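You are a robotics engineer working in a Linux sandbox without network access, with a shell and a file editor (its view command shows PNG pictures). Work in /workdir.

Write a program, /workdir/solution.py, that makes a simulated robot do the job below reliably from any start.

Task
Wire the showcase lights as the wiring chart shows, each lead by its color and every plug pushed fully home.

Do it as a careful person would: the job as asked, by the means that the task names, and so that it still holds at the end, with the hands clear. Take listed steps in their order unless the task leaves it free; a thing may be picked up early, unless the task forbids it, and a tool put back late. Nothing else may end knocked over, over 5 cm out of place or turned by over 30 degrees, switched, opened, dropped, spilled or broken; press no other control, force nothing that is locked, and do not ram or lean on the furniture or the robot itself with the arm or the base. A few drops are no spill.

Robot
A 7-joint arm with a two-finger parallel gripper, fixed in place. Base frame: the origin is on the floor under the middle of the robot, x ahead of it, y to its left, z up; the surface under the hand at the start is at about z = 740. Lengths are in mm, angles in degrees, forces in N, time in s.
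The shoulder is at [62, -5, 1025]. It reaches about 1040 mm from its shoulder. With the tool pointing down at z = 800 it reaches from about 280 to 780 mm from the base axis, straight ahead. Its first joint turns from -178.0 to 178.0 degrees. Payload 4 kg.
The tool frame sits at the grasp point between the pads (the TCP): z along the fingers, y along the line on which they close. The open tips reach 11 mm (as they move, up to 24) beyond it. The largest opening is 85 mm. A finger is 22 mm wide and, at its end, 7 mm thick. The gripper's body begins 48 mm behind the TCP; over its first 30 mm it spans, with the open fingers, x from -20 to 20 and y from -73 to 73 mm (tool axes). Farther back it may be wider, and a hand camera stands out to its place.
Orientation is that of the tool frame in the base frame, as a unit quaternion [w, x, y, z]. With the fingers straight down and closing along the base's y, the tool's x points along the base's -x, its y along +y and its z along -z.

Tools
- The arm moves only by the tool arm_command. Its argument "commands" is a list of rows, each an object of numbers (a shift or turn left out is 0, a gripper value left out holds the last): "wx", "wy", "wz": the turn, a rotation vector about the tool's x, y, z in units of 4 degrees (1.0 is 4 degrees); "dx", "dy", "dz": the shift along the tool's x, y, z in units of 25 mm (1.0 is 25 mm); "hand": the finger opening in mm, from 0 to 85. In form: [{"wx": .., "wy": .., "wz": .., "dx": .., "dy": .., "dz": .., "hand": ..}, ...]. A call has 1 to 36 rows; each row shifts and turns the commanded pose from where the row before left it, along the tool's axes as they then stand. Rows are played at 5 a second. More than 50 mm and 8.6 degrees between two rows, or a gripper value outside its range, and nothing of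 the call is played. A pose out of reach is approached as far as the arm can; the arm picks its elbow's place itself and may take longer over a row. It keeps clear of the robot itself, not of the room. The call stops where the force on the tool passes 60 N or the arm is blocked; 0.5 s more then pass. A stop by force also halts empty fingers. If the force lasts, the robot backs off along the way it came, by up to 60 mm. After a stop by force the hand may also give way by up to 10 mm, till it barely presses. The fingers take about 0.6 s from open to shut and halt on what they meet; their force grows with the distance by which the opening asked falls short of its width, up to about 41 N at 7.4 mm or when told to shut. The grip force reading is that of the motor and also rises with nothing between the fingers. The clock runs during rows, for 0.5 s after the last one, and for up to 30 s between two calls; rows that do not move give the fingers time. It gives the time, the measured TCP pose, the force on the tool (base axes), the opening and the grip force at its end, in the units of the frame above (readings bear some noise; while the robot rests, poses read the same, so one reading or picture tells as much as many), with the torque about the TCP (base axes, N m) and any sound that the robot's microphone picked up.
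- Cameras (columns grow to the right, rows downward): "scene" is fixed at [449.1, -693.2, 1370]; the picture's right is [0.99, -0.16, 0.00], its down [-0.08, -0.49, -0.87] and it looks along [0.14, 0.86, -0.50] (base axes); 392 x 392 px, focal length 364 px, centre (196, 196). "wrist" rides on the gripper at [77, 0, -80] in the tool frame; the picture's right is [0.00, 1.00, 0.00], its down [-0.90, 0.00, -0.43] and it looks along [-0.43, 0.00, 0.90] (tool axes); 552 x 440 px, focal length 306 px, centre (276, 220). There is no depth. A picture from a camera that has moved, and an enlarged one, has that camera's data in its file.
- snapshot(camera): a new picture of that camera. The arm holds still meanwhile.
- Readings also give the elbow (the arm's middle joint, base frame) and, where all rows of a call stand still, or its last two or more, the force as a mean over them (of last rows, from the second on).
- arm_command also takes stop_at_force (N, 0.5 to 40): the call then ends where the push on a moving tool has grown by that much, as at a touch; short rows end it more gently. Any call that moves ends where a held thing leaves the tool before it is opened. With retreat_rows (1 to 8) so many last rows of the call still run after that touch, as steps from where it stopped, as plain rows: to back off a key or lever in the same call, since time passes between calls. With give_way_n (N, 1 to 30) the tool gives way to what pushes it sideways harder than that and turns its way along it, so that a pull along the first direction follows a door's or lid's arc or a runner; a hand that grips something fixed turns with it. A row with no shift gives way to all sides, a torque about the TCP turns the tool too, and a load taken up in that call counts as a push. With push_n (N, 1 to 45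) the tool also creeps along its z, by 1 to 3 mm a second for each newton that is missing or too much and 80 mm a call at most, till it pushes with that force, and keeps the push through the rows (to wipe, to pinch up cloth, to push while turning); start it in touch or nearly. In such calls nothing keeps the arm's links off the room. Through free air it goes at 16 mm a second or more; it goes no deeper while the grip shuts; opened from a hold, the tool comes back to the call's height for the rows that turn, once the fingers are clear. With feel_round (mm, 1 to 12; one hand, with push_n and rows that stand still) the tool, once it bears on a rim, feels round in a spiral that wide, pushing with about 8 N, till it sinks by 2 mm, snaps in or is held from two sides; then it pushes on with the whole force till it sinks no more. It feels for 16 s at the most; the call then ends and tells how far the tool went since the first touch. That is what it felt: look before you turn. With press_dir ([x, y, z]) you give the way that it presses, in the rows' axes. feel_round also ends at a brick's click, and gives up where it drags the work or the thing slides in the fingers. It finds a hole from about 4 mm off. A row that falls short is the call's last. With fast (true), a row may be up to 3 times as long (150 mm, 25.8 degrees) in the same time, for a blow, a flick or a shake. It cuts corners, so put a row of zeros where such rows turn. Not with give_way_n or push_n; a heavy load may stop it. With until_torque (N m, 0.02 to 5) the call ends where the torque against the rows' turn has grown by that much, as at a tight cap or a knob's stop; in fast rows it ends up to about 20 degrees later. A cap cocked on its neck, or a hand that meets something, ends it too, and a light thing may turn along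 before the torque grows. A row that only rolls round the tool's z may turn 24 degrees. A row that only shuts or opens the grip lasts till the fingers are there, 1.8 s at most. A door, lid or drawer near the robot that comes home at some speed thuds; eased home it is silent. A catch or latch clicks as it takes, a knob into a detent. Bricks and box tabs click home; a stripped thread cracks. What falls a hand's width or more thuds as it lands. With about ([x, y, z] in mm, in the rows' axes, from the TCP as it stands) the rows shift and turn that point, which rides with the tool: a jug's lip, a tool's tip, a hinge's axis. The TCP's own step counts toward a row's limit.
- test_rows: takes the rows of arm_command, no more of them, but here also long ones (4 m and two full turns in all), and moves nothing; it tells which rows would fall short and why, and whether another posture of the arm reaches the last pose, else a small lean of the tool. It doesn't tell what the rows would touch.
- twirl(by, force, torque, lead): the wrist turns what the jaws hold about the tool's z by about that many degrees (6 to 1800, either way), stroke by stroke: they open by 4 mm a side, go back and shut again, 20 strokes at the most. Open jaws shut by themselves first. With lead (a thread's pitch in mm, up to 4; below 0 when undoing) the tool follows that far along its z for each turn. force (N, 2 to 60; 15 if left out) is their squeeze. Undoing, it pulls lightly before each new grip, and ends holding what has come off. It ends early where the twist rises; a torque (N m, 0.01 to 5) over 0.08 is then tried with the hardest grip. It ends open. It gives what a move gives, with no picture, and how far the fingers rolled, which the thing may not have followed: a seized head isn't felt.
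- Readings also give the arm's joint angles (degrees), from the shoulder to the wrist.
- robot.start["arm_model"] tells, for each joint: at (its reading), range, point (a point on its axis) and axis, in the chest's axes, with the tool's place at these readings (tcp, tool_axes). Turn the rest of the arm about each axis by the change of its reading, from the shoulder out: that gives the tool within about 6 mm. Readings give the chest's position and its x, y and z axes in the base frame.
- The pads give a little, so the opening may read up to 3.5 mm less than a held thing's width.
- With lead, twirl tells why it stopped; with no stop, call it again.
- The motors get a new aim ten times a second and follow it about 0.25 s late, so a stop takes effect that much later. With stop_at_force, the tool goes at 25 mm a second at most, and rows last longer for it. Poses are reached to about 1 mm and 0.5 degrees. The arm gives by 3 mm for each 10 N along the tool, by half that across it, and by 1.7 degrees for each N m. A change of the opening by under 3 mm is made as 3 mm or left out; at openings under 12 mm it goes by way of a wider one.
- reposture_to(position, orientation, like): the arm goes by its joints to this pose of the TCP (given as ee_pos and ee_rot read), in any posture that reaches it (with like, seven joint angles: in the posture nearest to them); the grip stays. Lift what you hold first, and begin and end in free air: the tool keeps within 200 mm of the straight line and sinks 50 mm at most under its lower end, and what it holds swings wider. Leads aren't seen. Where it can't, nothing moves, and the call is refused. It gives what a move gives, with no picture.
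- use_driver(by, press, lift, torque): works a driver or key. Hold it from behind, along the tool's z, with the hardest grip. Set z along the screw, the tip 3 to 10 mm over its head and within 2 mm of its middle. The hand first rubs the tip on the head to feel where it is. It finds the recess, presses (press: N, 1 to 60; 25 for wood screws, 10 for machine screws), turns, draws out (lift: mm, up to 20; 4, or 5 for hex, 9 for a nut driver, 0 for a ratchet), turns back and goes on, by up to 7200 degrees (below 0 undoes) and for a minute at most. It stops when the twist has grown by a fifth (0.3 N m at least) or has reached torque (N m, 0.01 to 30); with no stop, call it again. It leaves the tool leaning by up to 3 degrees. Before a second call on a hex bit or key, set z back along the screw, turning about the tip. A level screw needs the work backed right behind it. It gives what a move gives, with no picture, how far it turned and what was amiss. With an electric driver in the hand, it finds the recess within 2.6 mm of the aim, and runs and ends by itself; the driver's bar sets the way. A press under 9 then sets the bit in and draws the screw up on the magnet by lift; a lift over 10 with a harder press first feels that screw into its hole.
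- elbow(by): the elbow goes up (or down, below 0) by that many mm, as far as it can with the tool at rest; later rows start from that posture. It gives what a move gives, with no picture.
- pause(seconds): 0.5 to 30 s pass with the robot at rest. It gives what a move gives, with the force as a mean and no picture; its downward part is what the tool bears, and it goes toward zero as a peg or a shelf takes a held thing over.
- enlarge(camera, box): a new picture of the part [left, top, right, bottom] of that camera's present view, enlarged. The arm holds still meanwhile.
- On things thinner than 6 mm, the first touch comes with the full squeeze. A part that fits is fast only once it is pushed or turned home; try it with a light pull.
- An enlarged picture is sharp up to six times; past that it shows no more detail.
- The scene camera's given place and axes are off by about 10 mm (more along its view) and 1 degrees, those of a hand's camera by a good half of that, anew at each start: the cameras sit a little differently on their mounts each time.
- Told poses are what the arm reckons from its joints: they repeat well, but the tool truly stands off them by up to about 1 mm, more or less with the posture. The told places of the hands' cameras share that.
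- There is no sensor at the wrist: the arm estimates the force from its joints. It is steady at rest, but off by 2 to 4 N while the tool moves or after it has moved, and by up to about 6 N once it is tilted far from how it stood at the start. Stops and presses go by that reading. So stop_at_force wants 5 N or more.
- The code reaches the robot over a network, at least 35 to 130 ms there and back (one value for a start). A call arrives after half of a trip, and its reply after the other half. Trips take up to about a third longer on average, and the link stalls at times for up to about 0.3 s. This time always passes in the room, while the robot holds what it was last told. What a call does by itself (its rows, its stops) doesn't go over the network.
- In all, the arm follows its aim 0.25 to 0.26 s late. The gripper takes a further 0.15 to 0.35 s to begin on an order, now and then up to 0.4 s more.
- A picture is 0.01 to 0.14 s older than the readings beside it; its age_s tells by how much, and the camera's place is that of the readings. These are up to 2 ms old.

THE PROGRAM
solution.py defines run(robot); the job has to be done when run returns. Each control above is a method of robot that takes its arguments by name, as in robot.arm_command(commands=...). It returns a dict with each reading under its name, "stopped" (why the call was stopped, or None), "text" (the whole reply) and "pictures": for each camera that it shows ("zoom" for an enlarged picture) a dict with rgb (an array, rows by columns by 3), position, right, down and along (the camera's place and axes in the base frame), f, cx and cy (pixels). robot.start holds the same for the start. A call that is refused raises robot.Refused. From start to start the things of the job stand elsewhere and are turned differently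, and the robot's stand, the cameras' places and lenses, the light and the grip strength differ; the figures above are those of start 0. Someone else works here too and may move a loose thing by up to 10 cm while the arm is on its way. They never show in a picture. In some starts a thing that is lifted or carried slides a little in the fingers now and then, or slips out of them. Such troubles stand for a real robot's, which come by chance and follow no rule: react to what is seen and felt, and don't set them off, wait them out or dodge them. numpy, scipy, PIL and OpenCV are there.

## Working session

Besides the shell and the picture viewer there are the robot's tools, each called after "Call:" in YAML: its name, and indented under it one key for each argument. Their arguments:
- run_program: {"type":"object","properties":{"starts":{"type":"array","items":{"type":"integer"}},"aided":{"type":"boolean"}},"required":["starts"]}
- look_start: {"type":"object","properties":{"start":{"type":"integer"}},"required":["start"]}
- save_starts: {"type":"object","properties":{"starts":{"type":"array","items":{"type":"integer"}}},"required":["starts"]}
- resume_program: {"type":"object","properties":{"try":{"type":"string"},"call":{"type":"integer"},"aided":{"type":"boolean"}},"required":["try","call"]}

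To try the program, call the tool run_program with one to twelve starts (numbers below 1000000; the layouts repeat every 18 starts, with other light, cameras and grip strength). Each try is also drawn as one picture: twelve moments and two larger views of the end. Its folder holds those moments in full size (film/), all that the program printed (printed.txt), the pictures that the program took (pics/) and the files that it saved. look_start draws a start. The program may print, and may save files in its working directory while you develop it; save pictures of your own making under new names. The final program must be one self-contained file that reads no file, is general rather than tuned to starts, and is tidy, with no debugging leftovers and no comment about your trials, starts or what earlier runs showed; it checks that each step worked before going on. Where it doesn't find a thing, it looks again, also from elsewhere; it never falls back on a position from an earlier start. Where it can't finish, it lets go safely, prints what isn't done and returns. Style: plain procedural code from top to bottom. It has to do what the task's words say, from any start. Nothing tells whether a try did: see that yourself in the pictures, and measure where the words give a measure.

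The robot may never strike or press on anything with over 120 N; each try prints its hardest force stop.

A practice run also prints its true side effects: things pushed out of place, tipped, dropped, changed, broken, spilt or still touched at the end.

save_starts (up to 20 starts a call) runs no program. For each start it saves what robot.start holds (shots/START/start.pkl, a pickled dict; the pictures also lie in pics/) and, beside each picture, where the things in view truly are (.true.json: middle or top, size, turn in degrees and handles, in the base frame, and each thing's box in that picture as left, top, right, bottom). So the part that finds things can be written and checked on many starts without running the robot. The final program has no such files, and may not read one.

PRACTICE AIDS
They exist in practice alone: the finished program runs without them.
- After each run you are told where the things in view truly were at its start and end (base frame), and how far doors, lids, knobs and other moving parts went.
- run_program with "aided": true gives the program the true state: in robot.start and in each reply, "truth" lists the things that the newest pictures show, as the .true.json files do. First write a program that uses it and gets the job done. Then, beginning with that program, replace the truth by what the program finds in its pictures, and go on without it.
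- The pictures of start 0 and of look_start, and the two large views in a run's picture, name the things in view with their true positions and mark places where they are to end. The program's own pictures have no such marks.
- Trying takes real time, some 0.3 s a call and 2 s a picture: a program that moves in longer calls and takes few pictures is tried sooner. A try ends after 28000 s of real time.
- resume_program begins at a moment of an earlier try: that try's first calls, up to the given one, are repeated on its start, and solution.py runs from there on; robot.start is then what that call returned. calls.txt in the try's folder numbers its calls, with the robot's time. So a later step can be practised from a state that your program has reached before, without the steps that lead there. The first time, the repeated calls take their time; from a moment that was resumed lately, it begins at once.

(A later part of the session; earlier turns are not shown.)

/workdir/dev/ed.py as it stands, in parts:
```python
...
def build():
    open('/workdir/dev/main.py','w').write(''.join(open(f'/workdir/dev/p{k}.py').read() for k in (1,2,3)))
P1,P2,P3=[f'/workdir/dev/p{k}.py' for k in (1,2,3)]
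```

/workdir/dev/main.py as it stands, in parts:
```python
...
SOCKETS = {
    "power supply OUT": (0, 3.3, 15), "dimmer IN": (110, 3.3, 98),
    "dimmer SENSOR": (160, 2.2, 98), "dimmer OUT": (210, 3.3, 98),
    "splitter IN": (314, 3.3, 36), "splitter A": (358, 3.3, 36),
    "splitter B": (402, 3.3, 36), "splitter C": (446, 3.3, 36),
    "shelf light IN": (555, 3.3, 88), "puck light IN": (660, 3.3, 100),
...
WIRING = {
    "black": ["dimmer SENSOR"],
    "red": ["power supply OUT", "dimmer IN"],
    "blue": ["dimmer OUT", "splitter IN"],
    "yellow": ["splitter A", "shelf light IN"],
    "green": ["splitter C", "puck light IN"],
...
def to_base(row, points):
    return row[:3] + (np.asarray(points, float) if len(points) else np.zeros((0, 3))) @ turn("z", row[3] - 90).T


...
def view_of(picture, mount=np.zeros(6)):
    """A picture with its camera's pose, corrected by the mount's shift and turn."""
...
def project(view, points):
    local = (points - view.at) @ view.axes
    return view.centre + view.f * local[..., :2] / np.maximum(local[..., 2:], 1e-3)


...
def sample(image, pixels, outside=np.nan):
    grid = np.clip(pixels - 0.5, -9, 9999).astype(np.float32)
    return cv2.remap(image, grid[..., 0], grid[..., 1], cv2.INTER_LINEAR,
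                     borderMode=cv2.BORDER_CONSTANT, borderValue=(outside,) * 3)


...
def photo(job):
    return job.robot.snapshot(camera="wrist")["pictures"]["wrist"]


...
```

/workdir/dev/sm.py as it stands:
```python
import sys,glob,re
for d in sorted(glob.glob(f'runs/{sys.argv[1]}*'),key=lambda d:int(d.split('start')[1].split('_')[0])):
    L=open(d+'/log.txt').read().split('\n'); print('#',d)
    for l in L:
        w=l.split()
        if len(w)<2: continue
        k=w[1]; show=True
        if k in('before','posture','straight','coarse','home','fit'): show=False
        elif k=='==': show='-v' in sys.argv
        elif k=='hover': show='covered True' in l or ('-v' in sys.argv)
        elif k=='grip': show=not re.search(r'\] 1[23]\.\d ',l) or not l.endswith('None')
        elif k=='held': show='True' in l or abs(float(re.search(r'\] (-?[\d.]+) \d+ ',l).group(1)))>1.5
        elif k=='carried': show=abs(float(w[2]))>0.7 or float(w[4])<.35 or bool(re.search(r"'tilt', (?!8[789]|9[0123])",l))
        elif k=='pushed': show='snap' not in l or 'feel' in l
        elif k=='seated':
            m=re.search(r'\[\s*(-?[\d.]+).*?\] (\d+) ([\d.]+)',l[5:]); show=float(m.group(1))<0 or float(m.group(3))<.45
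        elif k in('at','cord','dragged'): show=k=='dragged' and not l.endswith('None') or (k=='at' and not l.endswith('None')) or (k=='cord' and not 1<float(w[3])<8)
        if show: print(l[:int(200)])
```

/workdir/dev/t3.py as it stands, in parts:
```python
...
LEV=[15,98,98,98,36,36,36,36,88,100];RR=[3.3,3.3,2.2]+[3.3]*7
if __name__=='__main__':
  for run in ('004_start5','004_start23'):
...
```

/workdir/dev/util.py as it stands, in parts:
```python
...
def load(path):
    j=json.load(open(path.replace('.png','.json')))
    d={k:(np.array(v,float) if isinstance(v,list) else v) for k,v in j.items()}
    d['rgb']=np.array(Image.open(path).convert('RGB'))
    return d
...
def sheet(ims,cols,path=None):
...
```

Call:
run_program:
  starts: [7,8,9,10,11,12,13,14,15,16,17,18]
  aided: true

```text
start 7: the program ran to its end; ended at 346 s after 176 calls; force stops 0; side effects: none; picture: runs/012_start7/film.png
truly, at the start (base frame, mm): red lead middle [473.0, 124.0, 744.0]; red plug middle [521.0, 217.0, 746.0], turned -45.0 degrees; red plug middle [566.0, 172.0, 746.0], turned -45.0 degrees; blue lead middle [552.0, 31.0, 744.0]; blue plug middle [609.0, 118.0, 746.0], turned -51.0 degrees; blue plug middle [650.0, 68.0, 746.0], turned -51.0 degrees; yellow lead middle [635.0, 67.0, 744.0]; yellow plug middle [728.0, 115.0, 746.0], turned -81.0 degrees; yellow plug middle [738.0, 52.0, 746.0], turned -81.0 degrees; green lead middle [653.0, -131.0, 743.0]; green plug middle [743.0, -80.0, 746.0], turned -78.0 degrees; green plug middle [756.0, -142.0, 746.0], turned -78.0 degrees; sensor lead middle [360.0, 285.0, 743.0]; black plug middle [499.0, 302.0, 746.0], turned -49.0 degrees
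truly, at the end (base frame, mm): red lead middle [459.0, 292.0, 758.0]; red plug middle [486.0, 401.0, 771.0], turned -45.0 degrees; red plug middle [564.0, 324.0, 771.0], turned -45.0 degrees; blue lead middle [603.0, 148.0, 757.0]; blue plug middle [635.0, 253.0, 771.0], turned -45.0 degrees; blue plug middle [708.0, 179.0, 771.0], turned -45.0 degrees; yellow lead middle [749.0, 18.0, 756.0]; yellow plug middle [740.0, 148.0, 771.0], turned -45.0 degrees; yellow plug middle [879.0, 9.0, 771.0], turned -45.0 degrees; green lead middle [819.0, -48.0, 761.0]; green plug middle [802.0, 86.0, 771.0], turned -45.0 degrees; green plug middle [953.0, -65.0, 771.0], turned -45.0 degrees; sensor lead middle [430.0, 284.0, 750.0]; black plug middle [601.0, 290.0, 771.0], turned -45.0 degrees

start 8: the program ran to its end; ended at 366 s after 184 calls; force stops 0; side effects: none; picture: runs/012_start8/film.png
truly, at the start (base frame, mm): red lead middle [471.0, 109.0, 744.0]; red plug middle [513.0, 205.0, 746.0], turned -42.0 degrees; red plug middle [561.0, 162.0, 746.0], turned -42.0 degrees; blue lead middle [565.0, -11.0, 744.0]; blue plug middle [597.0, 88.0, 746.0], turned -36.0 degrees; blue plug middle [649.0, 51.0, 746.0], turned -36.0 degrees; yellow lead middle [627.0, -77.0, 744.0]; yellow plug middle [696.0, 1.0, 746.0], turned -60.0 degrees; yellow plug middle [728.0, -54.0, 746.0], turned -59.0 degrees; green lead middle [594.0, -186.0, 742.0]; green plug middle [685.0, -137.0, 746.0], turned -79.0 degrees; green plug middle [697.0, -199.0, 746.0], turned -79.0 degrees; sensor lead middle [306.0, 244.0, 743.0]; black plug middle [430.0, 254.0, 746.0], turned -50.0 degrees
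truly, at the end (base frame, mm): red lead middle [424.0, 256.0, 758.0]; red plug middle [451.0, 366.0, 771.0], turned -45.0 degrees; red plug middle [529.0, 288.0, 771.0], turned -45.0 degrees; blue lead middle [568.0, 113.0, 757.0]; blue plug middle [599.0, 218.0, 771.0], turned -45.0 degrees; blue plug middle [673.0, 144.0, 771.0], turned -45.0 degrees; yellow lead middle [714.0, -18.0, 756.0]; yellow plug middle [704.0, 113.0, 771.0], turned -45.0 degrees; yellow plug middle [843.0, -26.0, 771.0], turned -45.0 degrees; green lead middle [784.0, -83.0, 761.0]; green plug middle [766.0, 51.0, 771.0], turned -45.0 degrees; green plug middle [918.0, -101.0, 771.0], turned -45.0 degrees; sensor lead middle [396.0, 247.0, 750.0]; black plug middle [566.0, 255.0, 771.0], turned -45.0 degrees

start 9: the program ran to its end; ended at 567 s after 293 calls; force stops 0; side effects: none; picture: runs/012_start9/film.png
truly, at the start (base frame, mm): red lead middle [286.0, 393.0, 744.0]; red plug middle [216.0, 471.0, 746.0], turned 24.0 degrees; red plug middle [274.0, 497.0, 746.0], turned 24.0 degrees; blue lead middle [301.0, 257.0, 743.0]; blue plug middle [237.0, 340.0, 746.0], turned 20.0 degrees; blue plug middle [297.0, 362.0, 746.0], turned 20.0 degrees; yellow lead middle [400.0, 374.0, 744.0]; yellow plug middle [422.0, 476.0, 746.0], turned -30.0 degrees; yellow plug middle [477.0, 444.0, 746.0], turned -30.0 degrees; green lead middle [589.0, 346.0, 744.0]; green plug middle [624.0, 444.0, 746.0], turned -38.0 degrees; green plug middle [675.0, 405.0, 746.0], turned -38.0 degrees; sensor lead middle [51.0, 362.0, 743.0]; black plug middle [125.0, 479.0, 746.0], turned -5.0 degrees; wiring chart middle [298.0, 756.0, 873.0], turned 3.0 degrees
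truly, at the end (base frame, mm): red lead middle [119.0, 431.0, 757.0]; red plug middle [60.0, 528.0, 771.0], turned 0.0 degrees; red plug middle [170.0, 528.0, 771.0], turned 0.0 degrees; blue lead middle [481.0, 462.0, 750.0]; blue plug middle [488.0, 382.0, 746.0], turned 114.0 degrees; blue plug middle [375.0, 527.0, 771.0], turned 3.0 degrees; yellow lead middle [518.0, 442.0, 756.0]; yellow plug middle [418.0, 527.0, 771.0], turned 0.0 degrees; yellow plug middle [615.0, 527.0, 771.0], turned 0.0 degrees; green lead middle [614.0, 445.0, 760.0]; green plug middle [506.0, 528.0, 771.0], turned 0.0 degrees; green plug middle [720.0, 527.0, 771.0], turned 0.0 degrees; sensor lead middle [100.0, 405.0, 749.0]; black plug middle [220.0, 530.0, 771.0], turned 0.0 degrees; wiring chart middle [298.0, 756.0, 873.0], turned 3.0 degrees

start 10: the program ran to its end; ended at 524 s after 313 calls; force stops 0; side effects: none; picture: runs/012_start10/film.png
truly, at the start (base frame, mm): red lead middle [503.0, 180.0, 744.0]; red plug middle [508.0, 285.0, 746.0], turned -20.0 degrees; red plug middle [568.0, 262.0, 746.0], turned -20.0 degrees; blue lead middle [526.0, 84.0, 744.0]; blue plug middle [568.0, 180.0, 746.0], turned -41.0 degrees; blue plug middle [615.0, 137.0, 746.0], turned -42.0 degrees; yellow lead middle [659.0, 58.0, 744.0]; yellow plug middle [697.0, 155.0, 746.0], turned -39.0 degrees; yellow plug middle [747.0, 114.0, 746.0], turned -39.0 degrees; green lead middle [624.0, -107.0, 743.0]; green plug middle [709.0, -47.0, 746.0], turned -73.0 degrees; green plug middle [728.0, -108.0, 746.0], turned -72.0 degrees; sensor lead middle [330.0, 309.0, 743.0]; black plug middle [468.0, 314.0, 746.0], turned -42.0 degrees
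truly, at the end (base frame, mm): red lead middle [421.0, 331.0, 757.0]; red plug middle [451.0, 437.0, 771.0], turned -45.0 degrees; red plug middle [528.0, 359.0, 771.0], turned -46.0 degrees; blue lead middle [568.0, 183.0, 757.0]; blue plug middle [599.0, 288.0, 771.0], turned -45.0 degrees; blue plug middle [673.0, 215.0, 771.0], turned -45.0 degrees; yellow lead middle [714.0, 53.0, 756.0]; yellow plug middle [704.0, 184.0, 771.0], turned -45.0 degrees; yellow plug middle [843.0, 44.0, 771.0], turned -45.0 degrees; green lead middle [785.0, -13.0, 760.0]; green plug middle [766.0, 121.0, 771.0], turned -45.0 degrees; green plug middle [918.0, -30.0, 771.0], turned -45.0 degrees; sensor lead middle [325.0, 312.0, 743.0]; black plug middle [465.0, 316.0, 746.0], turned -48.0 degrees; wiring chart middle [769.0, 443.0, 873.0], turned -56.0 degrees

start 11: the program ran to its end; ended at 387 s after 192 calls; force stops 0; side effects: none; picture: runs/012_start11/film.png
truly, at the start (base frame, mm): red lead middle [338.0, 148.0, 744.0]; red plug middle [382.0, 243.0, 746.0], turned -43.0 degrees; red plug middle [429.0, 199.0, 746.0], turned -43.0 degrees; blue lead middle [565.0, 81.0, 743.0]; blue plug middle [561.0, 184.0, 746.0], turned -14.0 degrees; blue plug middle [623.0, 169.0, 746.0], turned -14.0 degrees; yellow lead middle [577.0, -39.0, 744.0]; yellow plug middle [606.0, 61.0, 746.0], turned -34.0 degrees; yellow plug middle [659.0, 26.0, 746.0], turned -34.0 degrees; green lead middle [678.0, -17.0, 743.0]; green plug middle [730.0, 75.0, 746.0], turned -51.0 degrees; green plug middle [770.0, 25.0, 746.0], turned -51.0 degrees; sensor lead middle [254.0, 328.0, 743.0]; black plug middle [386.0, 363.0, 746.0], turned -52.0 degrees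; wiring chart middle [758.0, 449.0, 873.0], turned -49.0 degrees
truly, at the end (base frame, mm): red lead middle [353.0, 327.0, 758.0]; red plug middle [380.0, 437.0, 771.0], turned -45.0 degrees; red plug middle [458.0, 359.0, 771.0], turned -45.0 degrees; blue lead middle [495.0, 186.0, 757.0]; blue plug middle [529.0, 288.0, 771.0], turned -45.0 degrees; blue plug middle [602.0, 215.0, 771.0], turned -45.0 degrees; yellow lead middle [643.0, 53.0, 757.0]; yellow plug middle [633.0, 183.0, 771.0], turned -45.0 degrees; yellow plug middle [773.0, 44.0, 771.0], turned -46.0 degrees; green lead middle [721.0, -16.0, 757.0]; green plug middle [696.0, 121.0, 771.0], turned -45.0 degrees; green plug middle [847.0, -30.0, 771.0], turned -45.0 degrees; sensor lead middle [324.0, 318.0, 750.0]; black plug middle [495.0, 325.0, 771.0], turned -45.0 degrees; wiring chart middle [758.0, 449.0, 873.0], turned -49.0 degrees

start 12: the program ran to its end; ended at 546 s after 287 calls; force stops 0; side effects: none; picture: runs/012_start12/film.png
truly, at the start (base frame, mm): red lead middle [525.0, 185.0, 744.0]; red plug middle [544.0, 287.0, 746.0], turned -28.0 degrees; red plug middle [600.0, 257.0, 746.0], turned -28.0 degrees; blue lead middle [396.0, 137.0, 744.0]; blue plug middle [471.0, 209.0, 746.0], turned -64.0 degrees; blue plug middle [501.0, 149.0, 747.0], turned -65.0 degrees; yellow lead middle [541.0, -14.0, 744.0]; yellow plug middle [627.0, 44.0, 746.0], turned -74.0 degrees; yellow plug middle [645.0, -17.0, 746.0], turned -74.0 degrees; green lead middle [743.0, -78.0, 744.0]; green plug middle [756.0, 25.0, 746.0], turned -25.0 degrees; green plug middle [814.0, -3.0, 746.0], turned -25.0 degrees; sensor lead middle [317.0, 301.0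, 743.0]; black plug middle [448.0, 286.0, 746.0], turned -42.0 degrees
truly, at the end (base frame, mm): red lead middle [423.0, 328.0, 759.0]; red plug middle [451.0, 437.0, 771.0], turned -45.0 degrees; red plug middle [529.0, 359.0, 771.0], turned -45.0 degrees; blue lead middle [568.0, 183.0, 757.0]; blue plug middle [599.0, 288.0, 771.0], turned -45.0 degrees; blue plug middle [673.0, 215.0, 771.0], turned -45.0 degrees; yellow lead middle [713.0, 53.0, 756.0]; yellow plug middle [704.0, 183.0, 771.0], turned -45.0 degrees; yellow plug middle [843.0, 44.0, 771.0], turned -46.0 degrees; green lead middle [791.0, -14.0, 758.0]; green plug middle [766.0, 121.0, 771.0], turned -45.0 degrees; green plug middle [918.0, -30.0, 771.0], turned -45.0 degrees; sensor lead middle [309.0, 314.0, 743.0]; black plug middle [424.0, 330.0, 746.0], turned -29.0 degrees

start 13: the program ran to its end; ended at 431 s after 218 calls; force stops 0; side effects: none; picture: runs/012_start13/film.png
truly, at the start (base frame, mm): red lead middle [354.0, 254.0, 744.0]; red plug middle [438.0, 317.0, 746.0], turned -71.0 degrees; red plug middle [458.0, 256.0, 746.0], turned -71.0 degrees; blue lead middle [419.0, 143.0, 744.0]; blue plug middle [507.0, 198.0, 746.0], turned -76.0 degrees; blue plug middle [523.0, 136.0, 746.0], turned -76.0 degrees; yellow lead middle [535.0, 6.0, 744.0]; yellow plug middle [575.0, 102.0, 746.0], turned -41.0 degrees; yellow plug middle [624.0, 61.0, 746.0], turned -41.0 degrees; green lead middle [687.0, 20.0, 744.0]; green plug middle [671.0, 122.0, 746.0], turned -9.0 degrees; green plug middle [734.0, 112.0, 746.0], turned -9.0 degrees; sensor lead middle [284.0, 353.0, 743.0]; black plug middle [410.0, 372.0, 746.0], turned -37.0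 degrees
truly, at the end (base frame, mm): red lead middle [388.0, 363.0, 758.0]; red plug middle [416.0, 472.0, 771.0], turned -45.0 degrees; red plug middle [493.0, 394.0, 771.0], turned -45.0 degrees; blue lead middle [532.0, 219.0, 757.0]; blue plug middle [564.0, 324.0, 771.0], turned -45.0 degrees; blue plug middle [638.0, 250.0, 771.0], turned -45.0 degrees; yellow lead middle [680.0, 87.0, 756.0]; yellow plug middle [669.0, 219.0, 771.0], turned -45.0 degrees; yellow plug middle [808.0, 80.0, 771.0], turned -45.0 degrees; green lead middle [746.0, 29.0, 758.0]; green plug middle [731.0, 157.0, 771.0], turned -45.0 degrees; green plug middle [882.0, 5.0, 771.0], turned -45.0 degrees; sensor lead middle [359.0, 354.0, 750.0]; black plug middle [530.0, 361.0, 771.0], turned -45.0 degrees; wiring chart middle [703.0, 524.0, 873.0], turned -36.0 degrees

start 14: the program ran to its end; ended at 386 s after 215 calls; force stops 0; side effects: none; picture: runs/012_start14/film.png
truly, at the start (base frame, mm): red lead middle [408.0, 247.0, 744.0]; red plug middle [485.0, 318.0, 746.0], turned -65.0 degrees; red plug middle [512.0, 260.0, 746.0], turned -65.0 degrees; blue lead middle [468.0, 89.0, 744.0]; blue plug middle [549.0, 154.0, 746.0], turned -69.0 degrees; blue plug middle [572.0, 95.0, 746.0], turned -69.0 degrees; yellow lead middle [557.0, -47.0, 744.0]; yellow plug middle [607.0, 45.0, 746.0], turned -46.0 degrees; yellow plug middle [651.0, -1.0, 746.0], turned -46.0 degrees; green lead middle [664.0, -12.0, 744.0]; green plug middle [749.0, 48.0, 746.0], turned -73.0 degrees; green plug middle [768.0, -14.0, 746.0], turned -73.0 degrees; sensor lead middle [288.0, 296.0, 743.0]; black plug middle [410.0, 343.0, 746.0], turned -44.0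 degrees; wiring chart middle [742.0, 376.0, 873.0], turned -40.0 degrees
truly, at the end (base frame, mm): red lead middle [389.0, 292.0, 757.0]; red plug middle [416.0, 401.0, 771.0], turned -45.0 degrees; red plug middle [493.0, 324.0, 771.0], turned -45.0 degrees; blue lead middle [533.0, 148.0, 757.0]; blue plug middle [564.0, 253.0, 771.0], turned -45.0 degrees; blue plug middle [638.0, 179.0, 771.0], turned -45.0 degrees; yellow lead middle [677.0, 17.0, 760.0]; yellow plug middle [669.0, 148.0, 771.0], turned -45.0 degrees; yellow plug middle [808.0, 9.0, 771.0], turned -45.0 degrees; green lead middle [665.0, -11.0, 750.0]; green plug middle [731.0, 86.0, 771.0], turned -45.0 degrees; green plug middle [767.0, -14.0, 746.0], turned -66.0 degrees; sensor lead middle [359.0, 283.0, 749.0]; black plug middle [530.0, 290.0, 771.0], turned -45.0 degrees; wiring chart middle [742.0, 376.0, 873.0], turned -40.0 degrees

start 15: the program ran to its end; ended at 372 s after 188 calls; force stops 0; side effects: none; picture: runs/012_start15/film.png
truly, at the start (base frame, mm): red lead middle [378.0, -198.0, 744.0]; red plug middle [450.0, -122.0, 746.0], turned -62.0 degrees; red plug middle [481.0, -179.0, 746.0], turned -62.0 degrees; blue lead middle [332.0, -278.0, 744.0]; blue plug middle [429.0, -240.0, 747.0], turned -86.0 degrees; blue plug middle [433.0, -304.0, 746.0], turned -87.0 degrees; yellow lead middle [418.0, -556.0, 744.0]; yellow plug middle [475.0, -469.0, 746.0], turned -51.0 degrees; yellow plug middle [516.0, -519.0, 746.0], turned -51.0 degrees; green lead middle [225.0, -467.0, 740.0]; green plug middle [326.0, -446.0, 746.0], turned -96.0 degrees; green plug middle [319.0, -510.0, 746.0], turned -96.0 degrees; sensor lead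 middle [354.0, 1.0, 743.0]; black plug middle [464.0, -70.0, 746.0], turned -86.0 degrees
truly, at the end (base frame, mm): red lead middle [431.0, -68.0, 758.0]; red plug middle [528.0, -10.0, 771.0], turned -90.0 degrees; red plug middle [528.0, -120.0, 771.0], turned -90.0 degrees; blue lead middle [431.0, -272.0, 757.0]; blue plug middle [528.0, -220.0, 771.0], turned -90.0 degrees; blue plug middle [528.0, -324.0, 771.0], turned -90.0 degrees; yellow lead middle [442.0, -467.0, 757.0]; yellow plug middle [528.0, -368.0, 771.0], turned -90.0 degrees; yellow plug middle [528.0, -565.0, 771.0], turned -90.0 degrees; green lead middle [446.0, -563.0, 760.0]; green plug middle [528.0, -456.0, 771.0], turned -90.0 degrees; green plug middle [528.0, -670.0, 771.0], turned -90.0 degrees; sensor lead middle [404.0, -53.0, 750.0]; black plug middle [530.0, -170.0, 771.0], turned -90.0 degrees; wiring chart middle [812.0, -307.0, 873.0], turned -96.0 degrees

start 16: the program ran to its end; ended at 438 s after 210 calls; force stops 0; side effects: none; picture: runs/012_start16/film.png
truly, at the start (base frame, mm): red lead middle [487.0, 195.0, 744.0]; red plug middle [545.0, 282.0, 746.0], turned -52.0 degrees; red plug middle [585.0, 231.0, 746.0], turned -52.0 degrees; blue lead middle [667.0, 53.0, 744.0]; blue plug middle [694.0, 154.0, 746.0], turned -33.0 degrees; blue plug middle [748.0, 120.0, 746.0], turned -33.0 degrees; yellow lead middle [497.0, -32.0, 741.0]; yellow plug middle [551.0, 57.0, 746.0], turned -49.0 degrees; yellow plug middle [593.0, 8.0, 746.0], turned -49.0 degrees; green lead middle [675.0, -205.0, 741.0]; green plug middle [679.0, -102.0, 746.0], turned -20.0 degrees; green plug middle [739.0, -124.0, 746.0], turned -20.0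 degrees; sensor lead middle [359.0, 296.0, 743.0]; black plug middle [485.0, 340.0, 746.0], turned -49.0 degrees
truly, at the end (base frame, mm): red lead middle [460.0, 292.0, 757.0]; red plug middle [486.0, 401.0, 771.0], turned -45.0 degrees; red plug middle [564.0, 324.0, 771.0], turned -45.0 degrees; blue lead middle [603.0, 148.0, 756.0]; blue plug middle [635.0, 253.0, 771.0], turned -45.0 degrees; blue plug middle [708.0, 179.0, 771.0], turned -45.0 degrees; yellow lead middle [749.0, 17.0, 756.0]; yellow plug middle [740.0, 148.0, 771.0], turned -44.0 degrees; yellow plug middle [879.0, 9.0, 771.0], turned -45.0 degrees; green lead middle [820.0, -48.0, 760.0]; green plug middle [802.0, 86.0, 771.0], turned -45.0 degrees; green plug middle [953.0, -66.0, 770.0], turned -45.0 degrees; sensor lead middle [430.0, 283.0, 749.0]; black plug middle [601.0, 290.0, 771.0], turned -45.0 degrees

start 17: the program ran to its end; ended at 477 s after 261 calls; force stops 0; side effects: none; picture: runs/012_start17/film.png
truly, at the start (base frame, mm): red lead middle [500.0, 145.0, 744.0]; red plug middle [527.0, 246.0, 746.0], turned -33.0 degrees; red plug middle [581.0, 211.0, 746.0], turned -33.0 degrees; blue lead middle [428.0, 57.0, 744.0]; blue plug middle [480.0, 147.0, 746.0], turned -48.0 degrees; blue plug middle [523.0, 100.0, 746.0], turned -48.0 degrees; yellow lead middle [575.0, -104.0, 744.0]; yellow plug middle [600.0, -3.0, 746.0], turned -32.0 degrees; yellow plug middle [654.0, -37.0, 746.0], turned -32.0 degrees; green lead middle [697.0, -182.0, 744.0]; green plug middle [716.0, -81.0, 746.0], turned -29.0 degrees; green plug middle [773.0, -112.0, 746.0], turned -29.0 degrees; sensor lead middle [319.0, 229.0, 743.0]; black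 plug middle [450.0, 214.0, 746.0], turned -41.0 degrees
truly, at the end (base frame, mm): red lead middle [422.0, 258.0, 758.0]; red plug middle [451.0, 366.0, 771.0], turned -45.0 degrees; red plug middle [529.0, 288.0, 771.0], turned -45.0 degrees; blue lead middle [568.0, 112.0, 758.0]; blue plug middle [599.0, 218.0, 771.0], turned -45.0 degrees; blue plug middle [673.0, 144.0, 771.0], turned -45.0 degrees; yellow lead middle [714.0, -18.0, 756.0]; yellow plug middle [704.0, 113.0, 771.0], turned -44.0 degrees; yellow plug middle [843.0, -26.0, 771.0], turned -45.0 degrees; green lead middle [784.0, -83.0, 760.0]; green plug middle [766.0, 51.0, 771.0], turned -45.0 degrees; green plug middle [918.0, -101.0, 771.0], turned -45.0 degrees; sensor lead middle [320.0, 236.0, 743.0]; black plug middle [433.0, 251.0, 746.0], turned -23.0 degrees; wiring chart middle [744.0, 382.0, 873.0], turned -61.0 degrees

start 18: the program ran to its end; ended at 345 s after 176 calls; force stops 0; side effects: none; picture: runs/012_start18/film.png
truly, at the start (base frame, mm): red lead middle [440.0, 119.0, 744.0]; red plug middle [492.0, 209.0, 746.0], turned -48.0 degrees; red plug middle [535.0, 162.0, 746.0], turned -48.0 degrees; blue lead middle [527.0, 86.0, 744.0]; blue plug middle [593.0, 166.0, 746.0], turned -57.0 degrees; blue plug middle [627.0, 112.0, 746.0], turned -57.0 degrees; yellow lead middle [576.0, -85.0, 744.0]; yellow plug middle [658.0, -21.0, 746.0], turned -70.0 degrees; yellow plug middle [680.0, -82.0, 746.0], turned -70.0 degrees; green lead middle [691.0, -80.0, 744.0]; green plug middle [713.0, 22.0, 746.0], turned -30.0 degrees; green plug middle [769.0, -11.0, 746.0], turned -30.0 degrees; sensor lead middle [331.0, 250.0, 743.0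]; black plug middle [465.0, 277.0, 746.0], turned -39.0 degrees
truly, at the end (base frame, mm): red lead middle [423.0, 257.0, 758.0]; red plug middle [451.0, 366.0, 771.0], turned -45.0 degrees; red plug middle [529.0, 288.0, 771.0], turned -45.0 degrees; blue lead middle [568.0, 112.0, 757.0]; blue plug middle [599.0, 218.0, 771.0], turned -45.0 degrees; blue plug middle [673.0, 144.0, 771.0], turned -45.0 degrees; yellow lead middle [716.0, -20.0, 756.0]; yellow plug middle [704.0, 113.0, 771.0], turned -44.0 degrees; yellow plug middle [843.0, -26.0, 771.0], turned -45.0 degrees; green lead middle [783.0, -77.0, 756.0]; green plug middle [766.0, 51.0, 771.0], turned -45.0 degrees; green plug middle [918.0, -101.0, 771.0], turned -45.0 degrees; sensor lead middle [394.0, 249.0, 750.0]; black plug middle [566.0, 255.0, 771.0], turned -45.0 degrees; wiring chart middle [804.0, 325.0, 873.0], turned -55.0 degrees
```

```bash
cd /workdir; python dev/sm.py 012 | grep -v 'seated splitter A'
```

```text
# runs/012_start7
[21] dev [0.1 0.2 0.3] dist 906.0
[149] held [-2.8 -0.  24.5] 2.51 35 0.69 False ('true centre', [0.5, -0.1, 21.3], 'tilt', 90, 'dyaw', 0)
[176] DONE 9 345.8
[176] real time 289
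# runs/012_start8
[21] dev [0.1 0.  0.1] dist 873.0
[184] DONE 9 365.7
[184] real time 304
# runs/012_start9
[21] dev [0.1 0.1 0.2] dist 855.0
[85] drag 55 [ 135. -185.  -29.] 98 [ 163. -206.  -29.] -45.0
[95] drag 55 [ 168. -198.  -29.] 98 [ 196. -219.  -29.] -45.0
[105] drag 56 [ 206. -210.  -29.] 96 [ 234. -232.  -29.] -45.0
[115] drag 55 [ 231. -224.  -29.] 101 [ 261. -243.  -29.] -45.0
[125] drag 55 [ 259. -233.  -29.] 99 [ 287. -254.  -29.] -45.0
[137] drag 167 [ 290. -246.  -29.] 112 [ 325. -251.  -29.] -30.0
[149] drag 209 [ 343. -233.  -29.] 114 [ 458. -244.  -29.] -30.0
[163] drag 383 [ 474. -178.  -29.] 204 [ 369. -226.  -29.] 90.0
[165] at cord [0.7 0.7 5.4] [-1.1, -1.4, 2.2] stopped in row 6: the force on the tool changed by as much as was asked; the commanded pose now lies on the row's line, as far along as the tool got
[181] hover yellow [381.9 -89.7 -25.8] 24 lean 0 0 score 0.79 0.6 covered True crowded True ('err', [1.4, -0.2, 0.2], 2, 'tilt', 90, 'z', 746.0)
[183] drag 31 [ 395. -120.  -29.] 16 [ 410. -173.  -29.] 0.0
[197] hover yellow [379.8 -85.3 -25.8] 17 lean 0 0 score 0.82 0.7 covered True crowded True ('err', [0.8, 0.3, 0.2], 0, 'tilt', 90, 'z', 746.0)
[199] drag 38 [ 395. -132.  -29.] 18 [ 398. -187.  -29.] -15.0
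[209] drag 22 [ 395. -169.  -29.] 6 [ 399. -204.  -29.] 0.0
[293] DONE 8 567.1
[293] real time 504
# runs/012_start10
[21] dev [0.3 0.1 0.1] dist 868.0
[63] held [ 1.4 -0.  22.5] -3.0 17 0.31 True ('true centre', [15.8, 0.4, 22.4], 'tilt', 90, 'dyaw', 1)
[83] hover black [ 96.2 -91.4 -25.8] -2 lean 0 0 score 0.83 0.6 covered True crowded True ('err', [-0.0, -1.0, 0.6], 1, 'tilt', 90, 'z', 746.0)
[85] no drag plan 1
[103] no drag plan 1
[121] hover black [ 96.1 -91.4 -25.8] -2 lean 0 0 score 0.84 0.62 covered True crowded True ('err', [-0.0, -0.9, 0.6], 1, 'tilt', 90, 'z', 746.0)
[123] no drag plan 1
[141] hover black [ 95.9 -91.5 -25.8] -2 lean 0 0 score 0.83 0.59 covered True crowded True ('err', [-0.1, -0.7, 0.6], 1, 'tilt', 90, 'z', 746.0)
[143] no drag plan 1
[161] no drag plan 1
[183] held [ 2.2 -0.  22.6] -3.32 19 0.33 True ('true centre', [8.4, 0.4, 22.2], 'tilt', 89, 'dyaw', -1)
[203] hover black [ 95.7 -91.6 -25.8] -2 lean 0 0 score 0.84 0.62 covered True crowded True ('err', [-0.2, -0.6, 0.6], 1, 'tilt', 90, 'z', 746.0)
[205] no drag plan 1
[313] DONE 8 524.3
[313] real time 436
# runs/012_start11
[21] dev [0.1 0.2 0.1] dist 797.0
[61] carried -1.58 19 0.4 free [ 2.1 -4.9 -8.1] 12.9 ('true centre', [-2.3, 0.7, 21.4], 'tilt', 94, 'dyaw', 0)
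[63] pushed {} [160.  -19.4  19.3] [ -0.4 -23.8   9.6] 145.0 ['mean force: [-12.77, -12.58, 6.86]']
[67] pushed {'feel_round': 4} [160.  -13.2  21.2] [ 1.6 -0.4  0.4] 154.3 ['mean force: [-5.24, -6.18, 3.17]', 'the tool went since the first touch: [10.5, 9.9, 2.2]', 'heard: snap', 'stopped in row 12
[149] hover green [565.9 -27.5 -25.8] -20 lean 4 0 score 0.87 0.46 covered True crowded True ('err', [1.0, -0.7, -0.0], -4, 'tilt', 90, 'z', 746.0)
[151] drag 66 [ 546. -114.  -29.] -9 [ 528. -227.  -29.] 0.0
[192] DONE 9 386.4
[192] real time 336
# runs/012_start12
[21] dev [0.  0.1 0.1] dist 867.0
[42] drag 33 [194. -47. -29.] -43 [171. -73. -29.] 0.0
[69] grip [0.4, -0.3, 2.9] 26.0 0.1 [59.7, 46.2, 29.5, 97.8, 149.3, -44.2, 37.0] stopped in row 4: the force on the tool changed by as much as was asked; the commanded pose now lies on the row's line,
[77] grip [0.8, -0.8, 4.6] 25.5 0.1 [59.2, 46.0, 29.0, 98.0, 149.6, -44.0, 36.5] stopped in row 4: the force on the tool changed by as much as was asked; the commanded pose now lies on the row's line,
[83] drag 881 [  69. -149.  -29.] 3 [  -8. -235.  -29.] -45.0
[85] at cord [-0.2 -0.1 12.1] [0.4, 0.2, 3.0] stopped in row 4: the force on the tool changed by as much as was asked; the commanded pose now lies on the row's line, as far along as the tool got
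[93] grip [-0.4, -0.8, 3.9] 26.0 0.1 [58.6, 46.0, 27.9, 97.6, 150.7, -43.9, 35.8] stopped in row 4: the force on the tool changed by as much as was asked; the commanded pose now lies on the row's line
[101] grip [0.5, 0.7, 2.4] 26.0 0.1 [58.3, 45.7, 27.4, 97.9, 151.0, -43.5, 35.9] stopped in row 4: the force on the tool changed by as much as was asked; the commanded pose now lies on the row's line,
[107] drag 899 [  69. -149.  -29.] 4 [  -7. -235.  -29.] -45.0
[109] at cord [ 0.4  0.5 11.9] [-0.6, -1.0, 2.7] stopped in row 4: the force on the tool changed by as much as was asked; the commanded pose now lies on the row's line, as far along as the tool got
[117] grip [0.3, -0.3, 3.2] 26.3 0.0 [58.1, 45.7, 26.9, 97.8, 152.0, -43.4, 35.4] stopped in row 4: the force on the tool changed by as much as was asked; the commanded pose now lies on the row's line
[125] grip [-1.5, -1.3, 0.6] 26.0 0.1 [58.2, 45.8, 27.0, 97.6, 152.3, -43.5, 35.0] stopped in row 4: the force on the tool changed by as much as was asked; the commanded pose now lies on the row's lin
[135] grip [-0.6, -0.3, 4.8] 26.9 0.1 [54.0, 45.7, 25.7, 97.3, 153.1, -43.3, 39.1] stopped in row 4: the force on the tool changed by as much as was asked; the commanded pose now lies on the row's lin
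[143] grip [-1.4, -1.1, 2.9] 26.3 0.1 [53.6, 45.5, 25.2, 97.4, 153.5, -43.2, 41.5] stopped in row 4: the force on the tool changed by as much as was asked; the commanded pose now lies on the row's lin
[149] drag 76 [ 110. -181.  -29.] 15 [ 178. -248.  -29.] 30.0
[174] hover blue [  87.6 -142.5  -25.8] 73 lean 0 0 score 0.92 0.72 covered True crowded True ('err', [1.7, 0.9, 0.9], 0, 'tilt', 90, 'z', 746.0)
[176] drag 55 [ 126. -152.  -29.] 77 [ 166. -190.  -29.] -30.0
[205] held [-3.1  0.  20.2] 1.56 26 0.65 False ('true centre', [-1.7, -0.1, 20.1], 'tilt', 90, 'dyaw', 0)
[248] drag 63 [ 530. -127.  -29.] -27 [ 535. -222.  -29.] 30.0
[287] DONE 8 545.9
[287] real time 458
# runs/012_start13
[21] dev [0.  0.1 0.2] dist 832.0
[59] held [-3.4  0.  19.1] 1.99 22 0.55 False ('true centre', [-3.8, -0.2, 18.1], 'tilt', 90, 'dyaw', 0)
[104] held [-3.1 -0.  19.9] 1.76 25 0.61 False ('true centre', [-0.8, -0.1, 19.0], 'tilt', 90, 'dyaw', 1)
[119] held [-5.7 -0.  19.6] 4.07 20 0.62 False ('true centre', [-3.9, -0.6, 18.8], 'tilt', 91, 'dyaw', 0)
[129] held [-1.9  0.  19.8] 1.08 29 0.69 True ('true centre', [0.3, -0.5, 18.9], 'tilt', 90, 'dyaw', 0)
[135] drag 36 [ 422. -164.  -29.] -54 [ 394. -185.  -29.] 0.0
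[177] drag 29 [495. -71. -29.] 29 [ 511. -101.  -29.] 0.0
[218] DONE 9 430.2
[218] real time 361
# runs/012_start14
[21] dev [0.3 0.2 0.2] dist 835.0
[27] drag 26 [ 97. -52. -29.] -19 [ 86. -85. -29.] 0.0
[131] held [-3.9  0.  22.5] 1.95 27 0.63 False ('true centre', [-2.4, 0.4, 21.0], 'tilt', 91, 'dyaw', 0)
[159] no drag plan 1
[165] no drag plan 1
[169] no drag plan 1
[175] no drag plan 1
[181] no drag plan 1
[185] no drag plan 1
[191] no drag plan 1
[197] no drag plan 1
[215] DONE 8 385.7
[215] real time 339
# runs/012_start15
[21] dev [0.3 0.3 0.2] dist 825.0
[102] drag 33 [530. -52. -29.] 44 [554. -77. -29.] 0.0
[188] DONE 9 371.8
[188] real time 320
# runs/012_start16
[21] dev [0.1 0.1 0.2] dist 906.0
[115] drag 55 [ 372. -184.  -29.] 103 [ 402. -203.  -29.] -45.0
[125] drag 48 [ 400. -189.  -29.] 85 [ 429. -209.  -29.] -30.0
[135] drag 51 [ 431. -194.  -29.] 86 [ 460. -214.  -29.] -30.0
[149] held [-3.5 -0.  20.1] 1.72 25 0.61 False ('true centre', [-1.7, -0.6, 18.5], 'tilt', 90, 'dyaw', -1)
[210] DONE 9 437.8
[210] real time 386
# runs/012_start17
[21] dev [0.2 0.1 0.1] dist 873.0
[57] grip [-0.9, -0.3, 0.7] 26.5 0.0 [50.4, 42.5, 27.2, 105.9, 150.5, -38.6, 56.6] stopped in row 4: the force on the tool changed by as much as was asked; the commanded pose now lies on the row's lin
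[65] grip [-0.7, -1.2, 1.1] 25.5 0.1 [49.8, 42.5, 26.6, 105.6, 151.0, -38.9, 56.6] stopped in row 4: the force on the tool changed by as much as was asked; the commanded pose now lies on the row's lin
[71] drag 807 [  89. -139.  -29.] 15 [ 169. -221.  -29.] 30.0
[73] at cord [-0.1 -1.   5.8] [-0.7, -1.5, 1.9] stopped in row 5: the force on the tool changed by as much as was asked; the commanded pose now lies on the row's line, as far along as the tool got
[81] grip [-1.2, -0.3, 0.5] 26.0 0.1 [49.8, 42.3, 25.9, 105.7, 152.0, -38.4, 54.5] stopped in row 4: the force on the tool changed by as much as was asked; the commanded pose now lies on the row's lin
[89] grip [-0.9, -1.2, -0.3] 26.0 0.1 [49.7, 42.2, 25.6, 106.0, 152.1, -37.9, 54.3] stopped in row 4: the force on the tool changed by as much as was asked; the commanded pose now lies on the row's li
[95] drag 871 [  87. -139.  -29.] 15 [ 168. -220.  -29.] 30.0
[97] at cord [0.9 1.  6.7] [-0.1, -1.5, 1.5] stopped in row 5: the force on the tool changed by as much as was asked; the commanded pose now lies on the row's line, as far along as the tool got
[105] grip [-0.4, 0.1, 0.8] 25.5 0.2 [49.3, 42.2, 24.9, 105.7, 152.9, -38.1, 53.6] stopped in row 4: the force on the tool changed by as much as was asked; the commanded pose now lies on the row's lin
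[113] grip [-0.1, -1.2, 0.1] 25.5 0.0 [49.2, 41.9, 24.5, 106.1, 153.1, -37.5, 54.4] stopped in row 4: the force on the tool changed by as much as was asked; the commanded pose now lies on the row's li
[136] grip [-1.3, -1.2, 0.8] 26.0 0.2 [46.0, 42.1, 22.2, 104.8, 155.5, -37.9, 84.5] stopped in row 4: the force on the tool changed by as much as was asked; the commanded pose now lies on the row's li
[144] grip [-1.1, -0.7, 0.6] 26.5 0.2 [45.7, 41.9, 21.3, 104.8, 156.8, -37.5, 84.5] stopped in row 4: the force on the tool changed by as much as was asked; the commanded pose now lies on the row's li
[150] drag 59 [ 135. -136.  -29.] 61 [ 190. -188.  -29.] -15.0
[205] hover green [ 503.4 -141.5  -25.8] 16 lean 0 0 score 0.98 0.78 covered True crowded False ('err', [1.1, -0.5, -0.1], 0, 'tilt', 90, 'z', 746.0)
[207] drag 25 [ 513. -173.  -29.] 16 [ 522. -206.  -29.] 0.0
[261] DONE 8 476.6
[261] real time 435
# runs/012_start18
[21] dev [0.2 0.1 0.1] dist 872.0
[104] held [-3.8 -0.  19.1] 2.43 19 0.49 False ('true centre', [-1.8, -0.6, 18.2], 'tilt', 90, 'dyaw', 0)
[119] held [-2.8  0.  21. ] 2.1 29 0.64 False ('true centre', [-0.9, -0.7, 20.2], 'tilt', 90, 'dyaw', -1)
[149] held [-2.9 -0.  26.2] 1.67 36 0.69 False ('true centre', [-0.3, -0.1, 25.2], 'tilt', 90, 'dyaw', 1)
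[176] DONE 9 344.6
[176] real time 291
```

```bash
cd /workdir; cat > dev/pic.py <<'E'
"""pic.py run:call ...  -> the picture taken at or after my call number"""
import sys,glob,pickle; sys.path.insert(0,'/workdir/dev')
from util import *
def pic_at(d,call):
    calls=pickle.load(open(f'/workdir/runs/{d}/calls.pkl','rb'))
    idx=[i for i,c in enumerate(calls,1) if c[0] in('snapshot','enlarge')]
    fs=[f for f in sorted(glob.glob(f'/workdir/runs/{d}/pics/*.png')) if '/000_' not in f]
    k=next(k for k,i in enumerate(idx) if i>=call)
    w=[c[2]['width'] for c in calls[:idx[k]] if 'width' in c[2]]
    p=load(fs[k]); p['w']=w[-1] if w else 85; p['call']=idx[k]
    return p
if __name__=='__main__':
    ims=[]
    for a in sys.argv[1:]:
        d,cs=a.split(':')
        for c in cs.split(','):
            p=pic_at(d,int(c)); im=np.ascontiguousarray(p['rgb'][:360 if p['f']<400 else 440]); cv2.putText(im,f"{d} {p['call']}",(5,15),0,.5,(255,255,255),1); ims.append(im)
    sheet(ims,3,'/workdir/view/a.png')
E
python dev/pic.py 012_start9:52,84,136 012_start10:55,85 012_start12:64,82 012_start17:52,70 012_start14:146,158 012_start13:129; grep -E '==' runs/012_start9/log.txt | head -8; grep -E '==|hover' runs/012_start14/log.txt | sed -n 15,20p | cut -c1-200
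```

```text
[23] == red [([156.0, -70.0], 20, 0.99), ([215.0, -44.0], 20, 0.95)] 56.2
[38] == red [([205.0, -35.0], -30, 0.98)] 88.8
[53] == black [([64.0, -64.0], -10, 0.96)] 118.7
[68] == blue [([77.0, -198.0], 70, 1.0), ([98.0, -143.0], 60, 1.0)] 149.0
[83] == blue [([103.0, -187.0], 90, 0.96)] 185.2
[93] == blue [([136.0, -200.0], 90, 0.97)] 205.5
[103] == blue [([166.0, -215.0], 100, 0.97)] 225.8
[113] == blue [([200.0, -229.0], 100, 0.98)] 246.1
[125] == yellow [([458.0, -120.0], -50, 0.86)] 255.1
[127] hover yellow [ 458.1 -120.8  -25.8] -51 lean 0 0 score 0.93 0.72 covered False crowded True ('err', [-0.6, -0.2, -1.0], -1, 'tilt', 90, 'z', 746.0)
[140] == green [([484.0, -29.0], -20, 0.99), ([541.0, -56.0], -20, 0.78)] 285.6
[142] hover green [485.  -30.5 -25.8] -23 lean 0 0 score 0.98 0.8 covered False crowded False ('err', [0.4, 0.6, -0.9], 0, 'tilt', 90, 'z', 746.0)
[155] == green [([542.0, -57.0], -20, 0.83)] 313.8
[157] hover green [543.1 -58.9 -25.8] -22 lean 12 0 score 0.98 0.72 covered False crowded True ('err', [1.4, 0.1, -1.0], -1, 'tilt', 90, 'z', 746.0)
```

View /workdir/view/a.png

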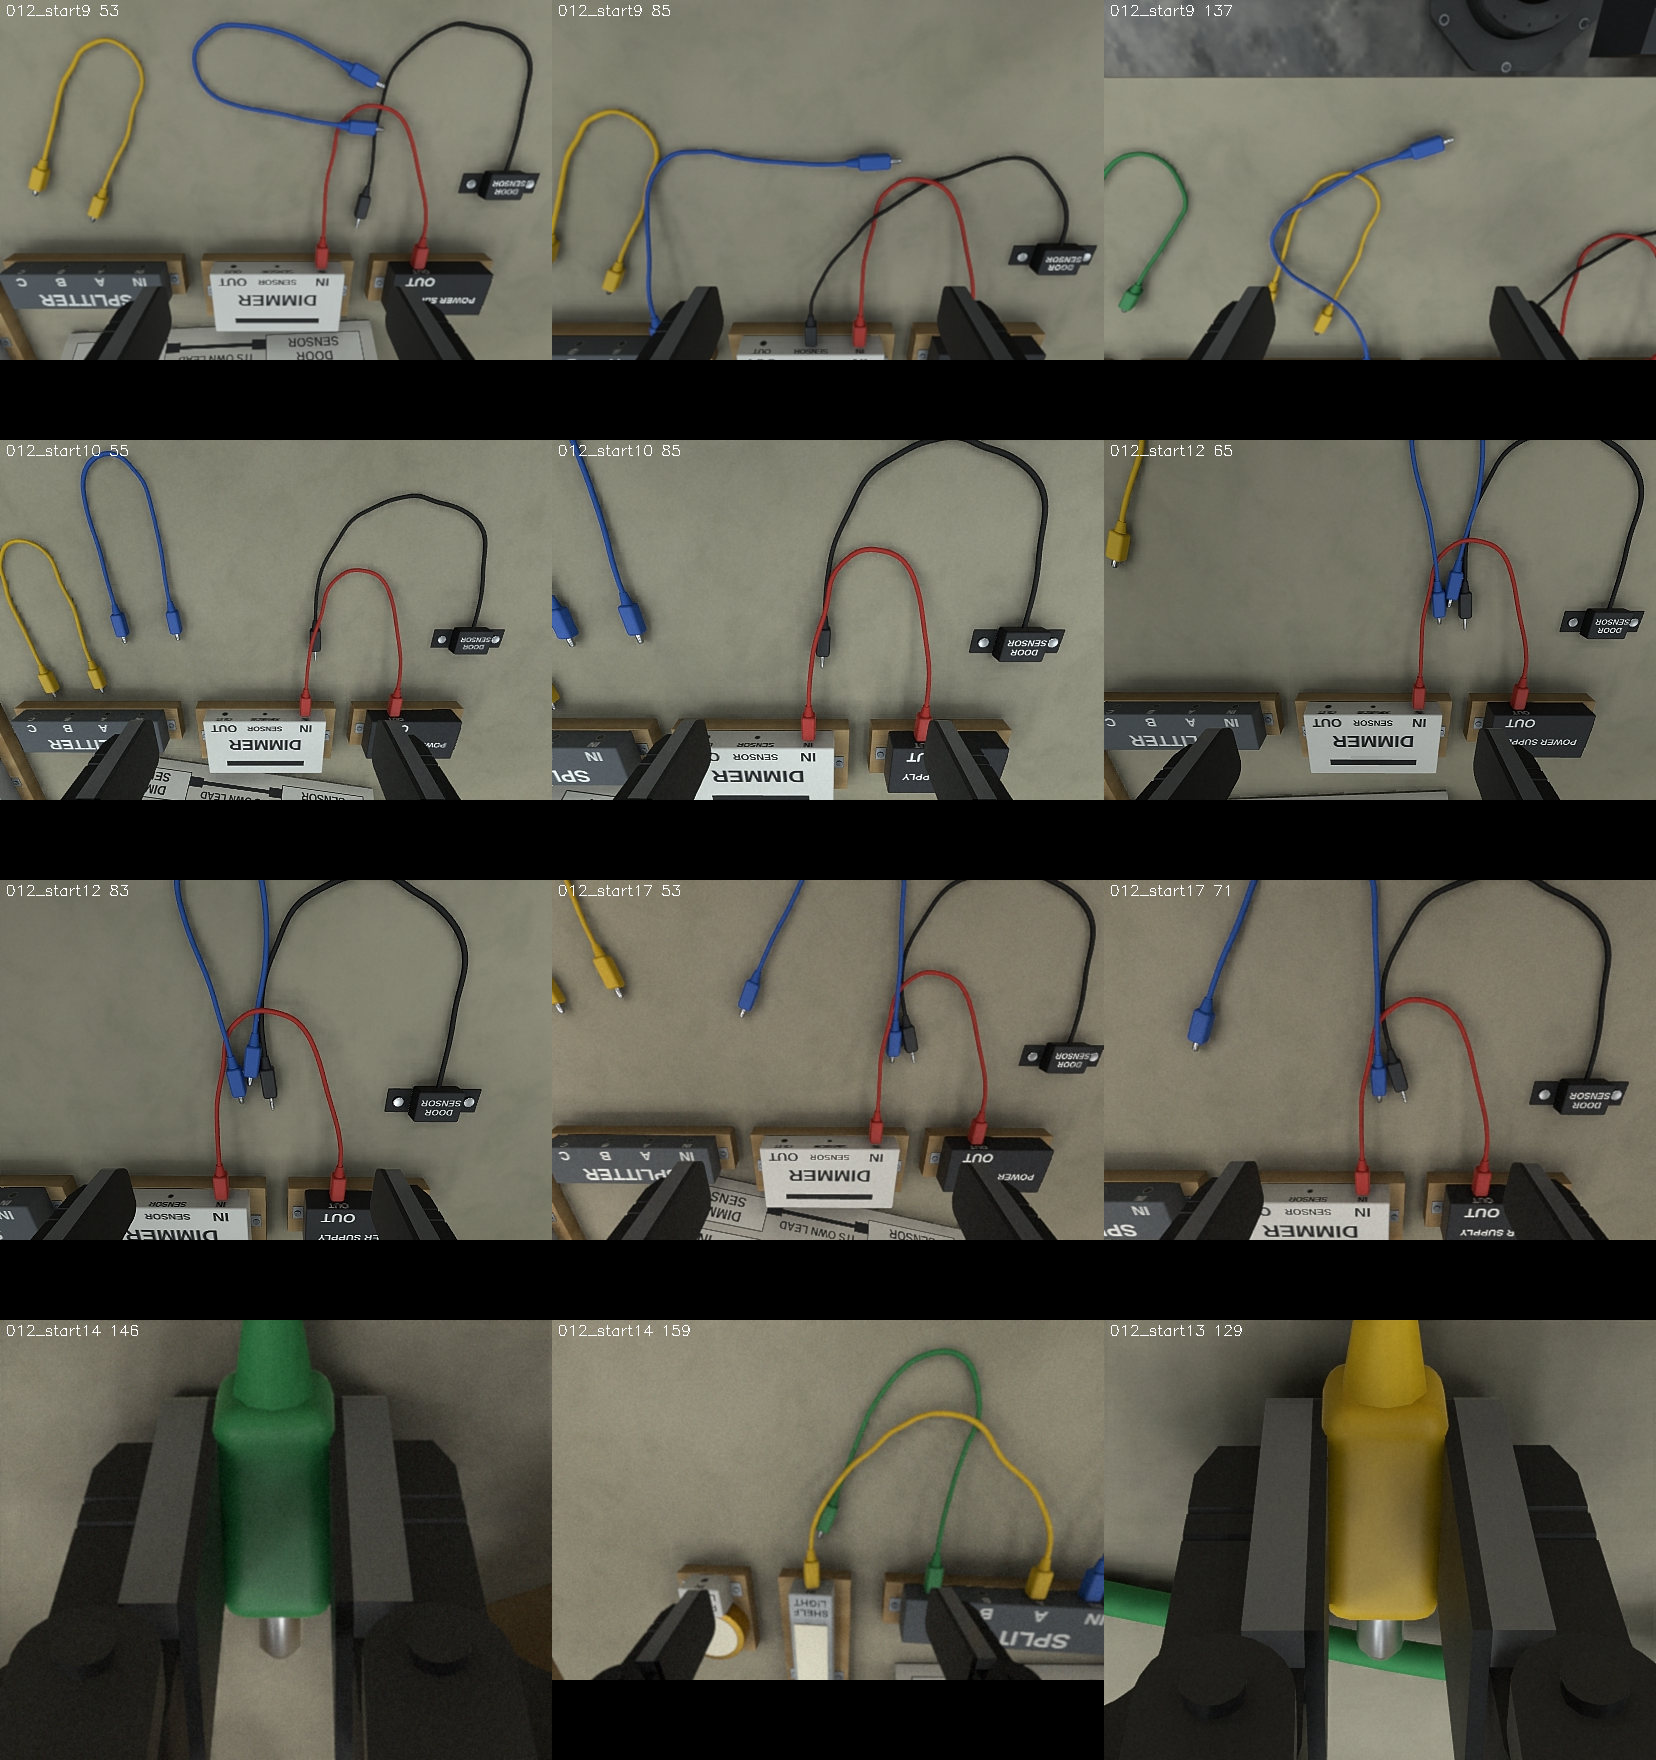

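```bash
cd /workdir; cat > dev/t16.py <<'E'
import sys,pickle,glob; sys.path.insert(0,'dev')
from main import *
from util import *
def arc(names):
    if len(names)==1: pts=np.array([[160,-38],[160,-130],[60,-190],[-20,-190.]])
    else:
        a,b=[SOCKETS[n][0] for n in names]; d=-38-(206-0.0011*(b-a)**2)
        pts=np.array([[a,-38],[a,d],[b,d],[b,-38]])
    t=np.linspace(0,1,40)[:,None]
    return (1-t)**3*pts[0]+3*t*(1-t)**2*pts[1]+3*t*t*(1-t)*pts[2]+t**3*pts[3]
ims=[]
for d in ('012_start18','012_start7','011_start6','012_start11','011_start4','012_start16'):
    d='runs/'+d+'/'
    job=SimpleNamespace(**pickle.load(open(d+'job.pkl','rb')))
    p=load(sorted(glob.glob(d+'pics/*wrist.png'))[-1]); v=view_of(p,job.mount)
    U,V=np.meshgrid(np.arange(-100,700),np.arange(20,-240,-1))
    im=sample(v.rgb,project(v,to_base(job.row,np.dstack([U,V,np.full(U.shape,-22.)]))),0)
    for names in WIRING.values():
        for q in arc(names): cv2.circle(im,(int(q[0]+100),int(20-q[1])),1,(255,255,255),-1)
    ims.append(im)
sheet(ims,2,'view/a.png')
E
python dev/t16.py
```

```text
(no output)
```

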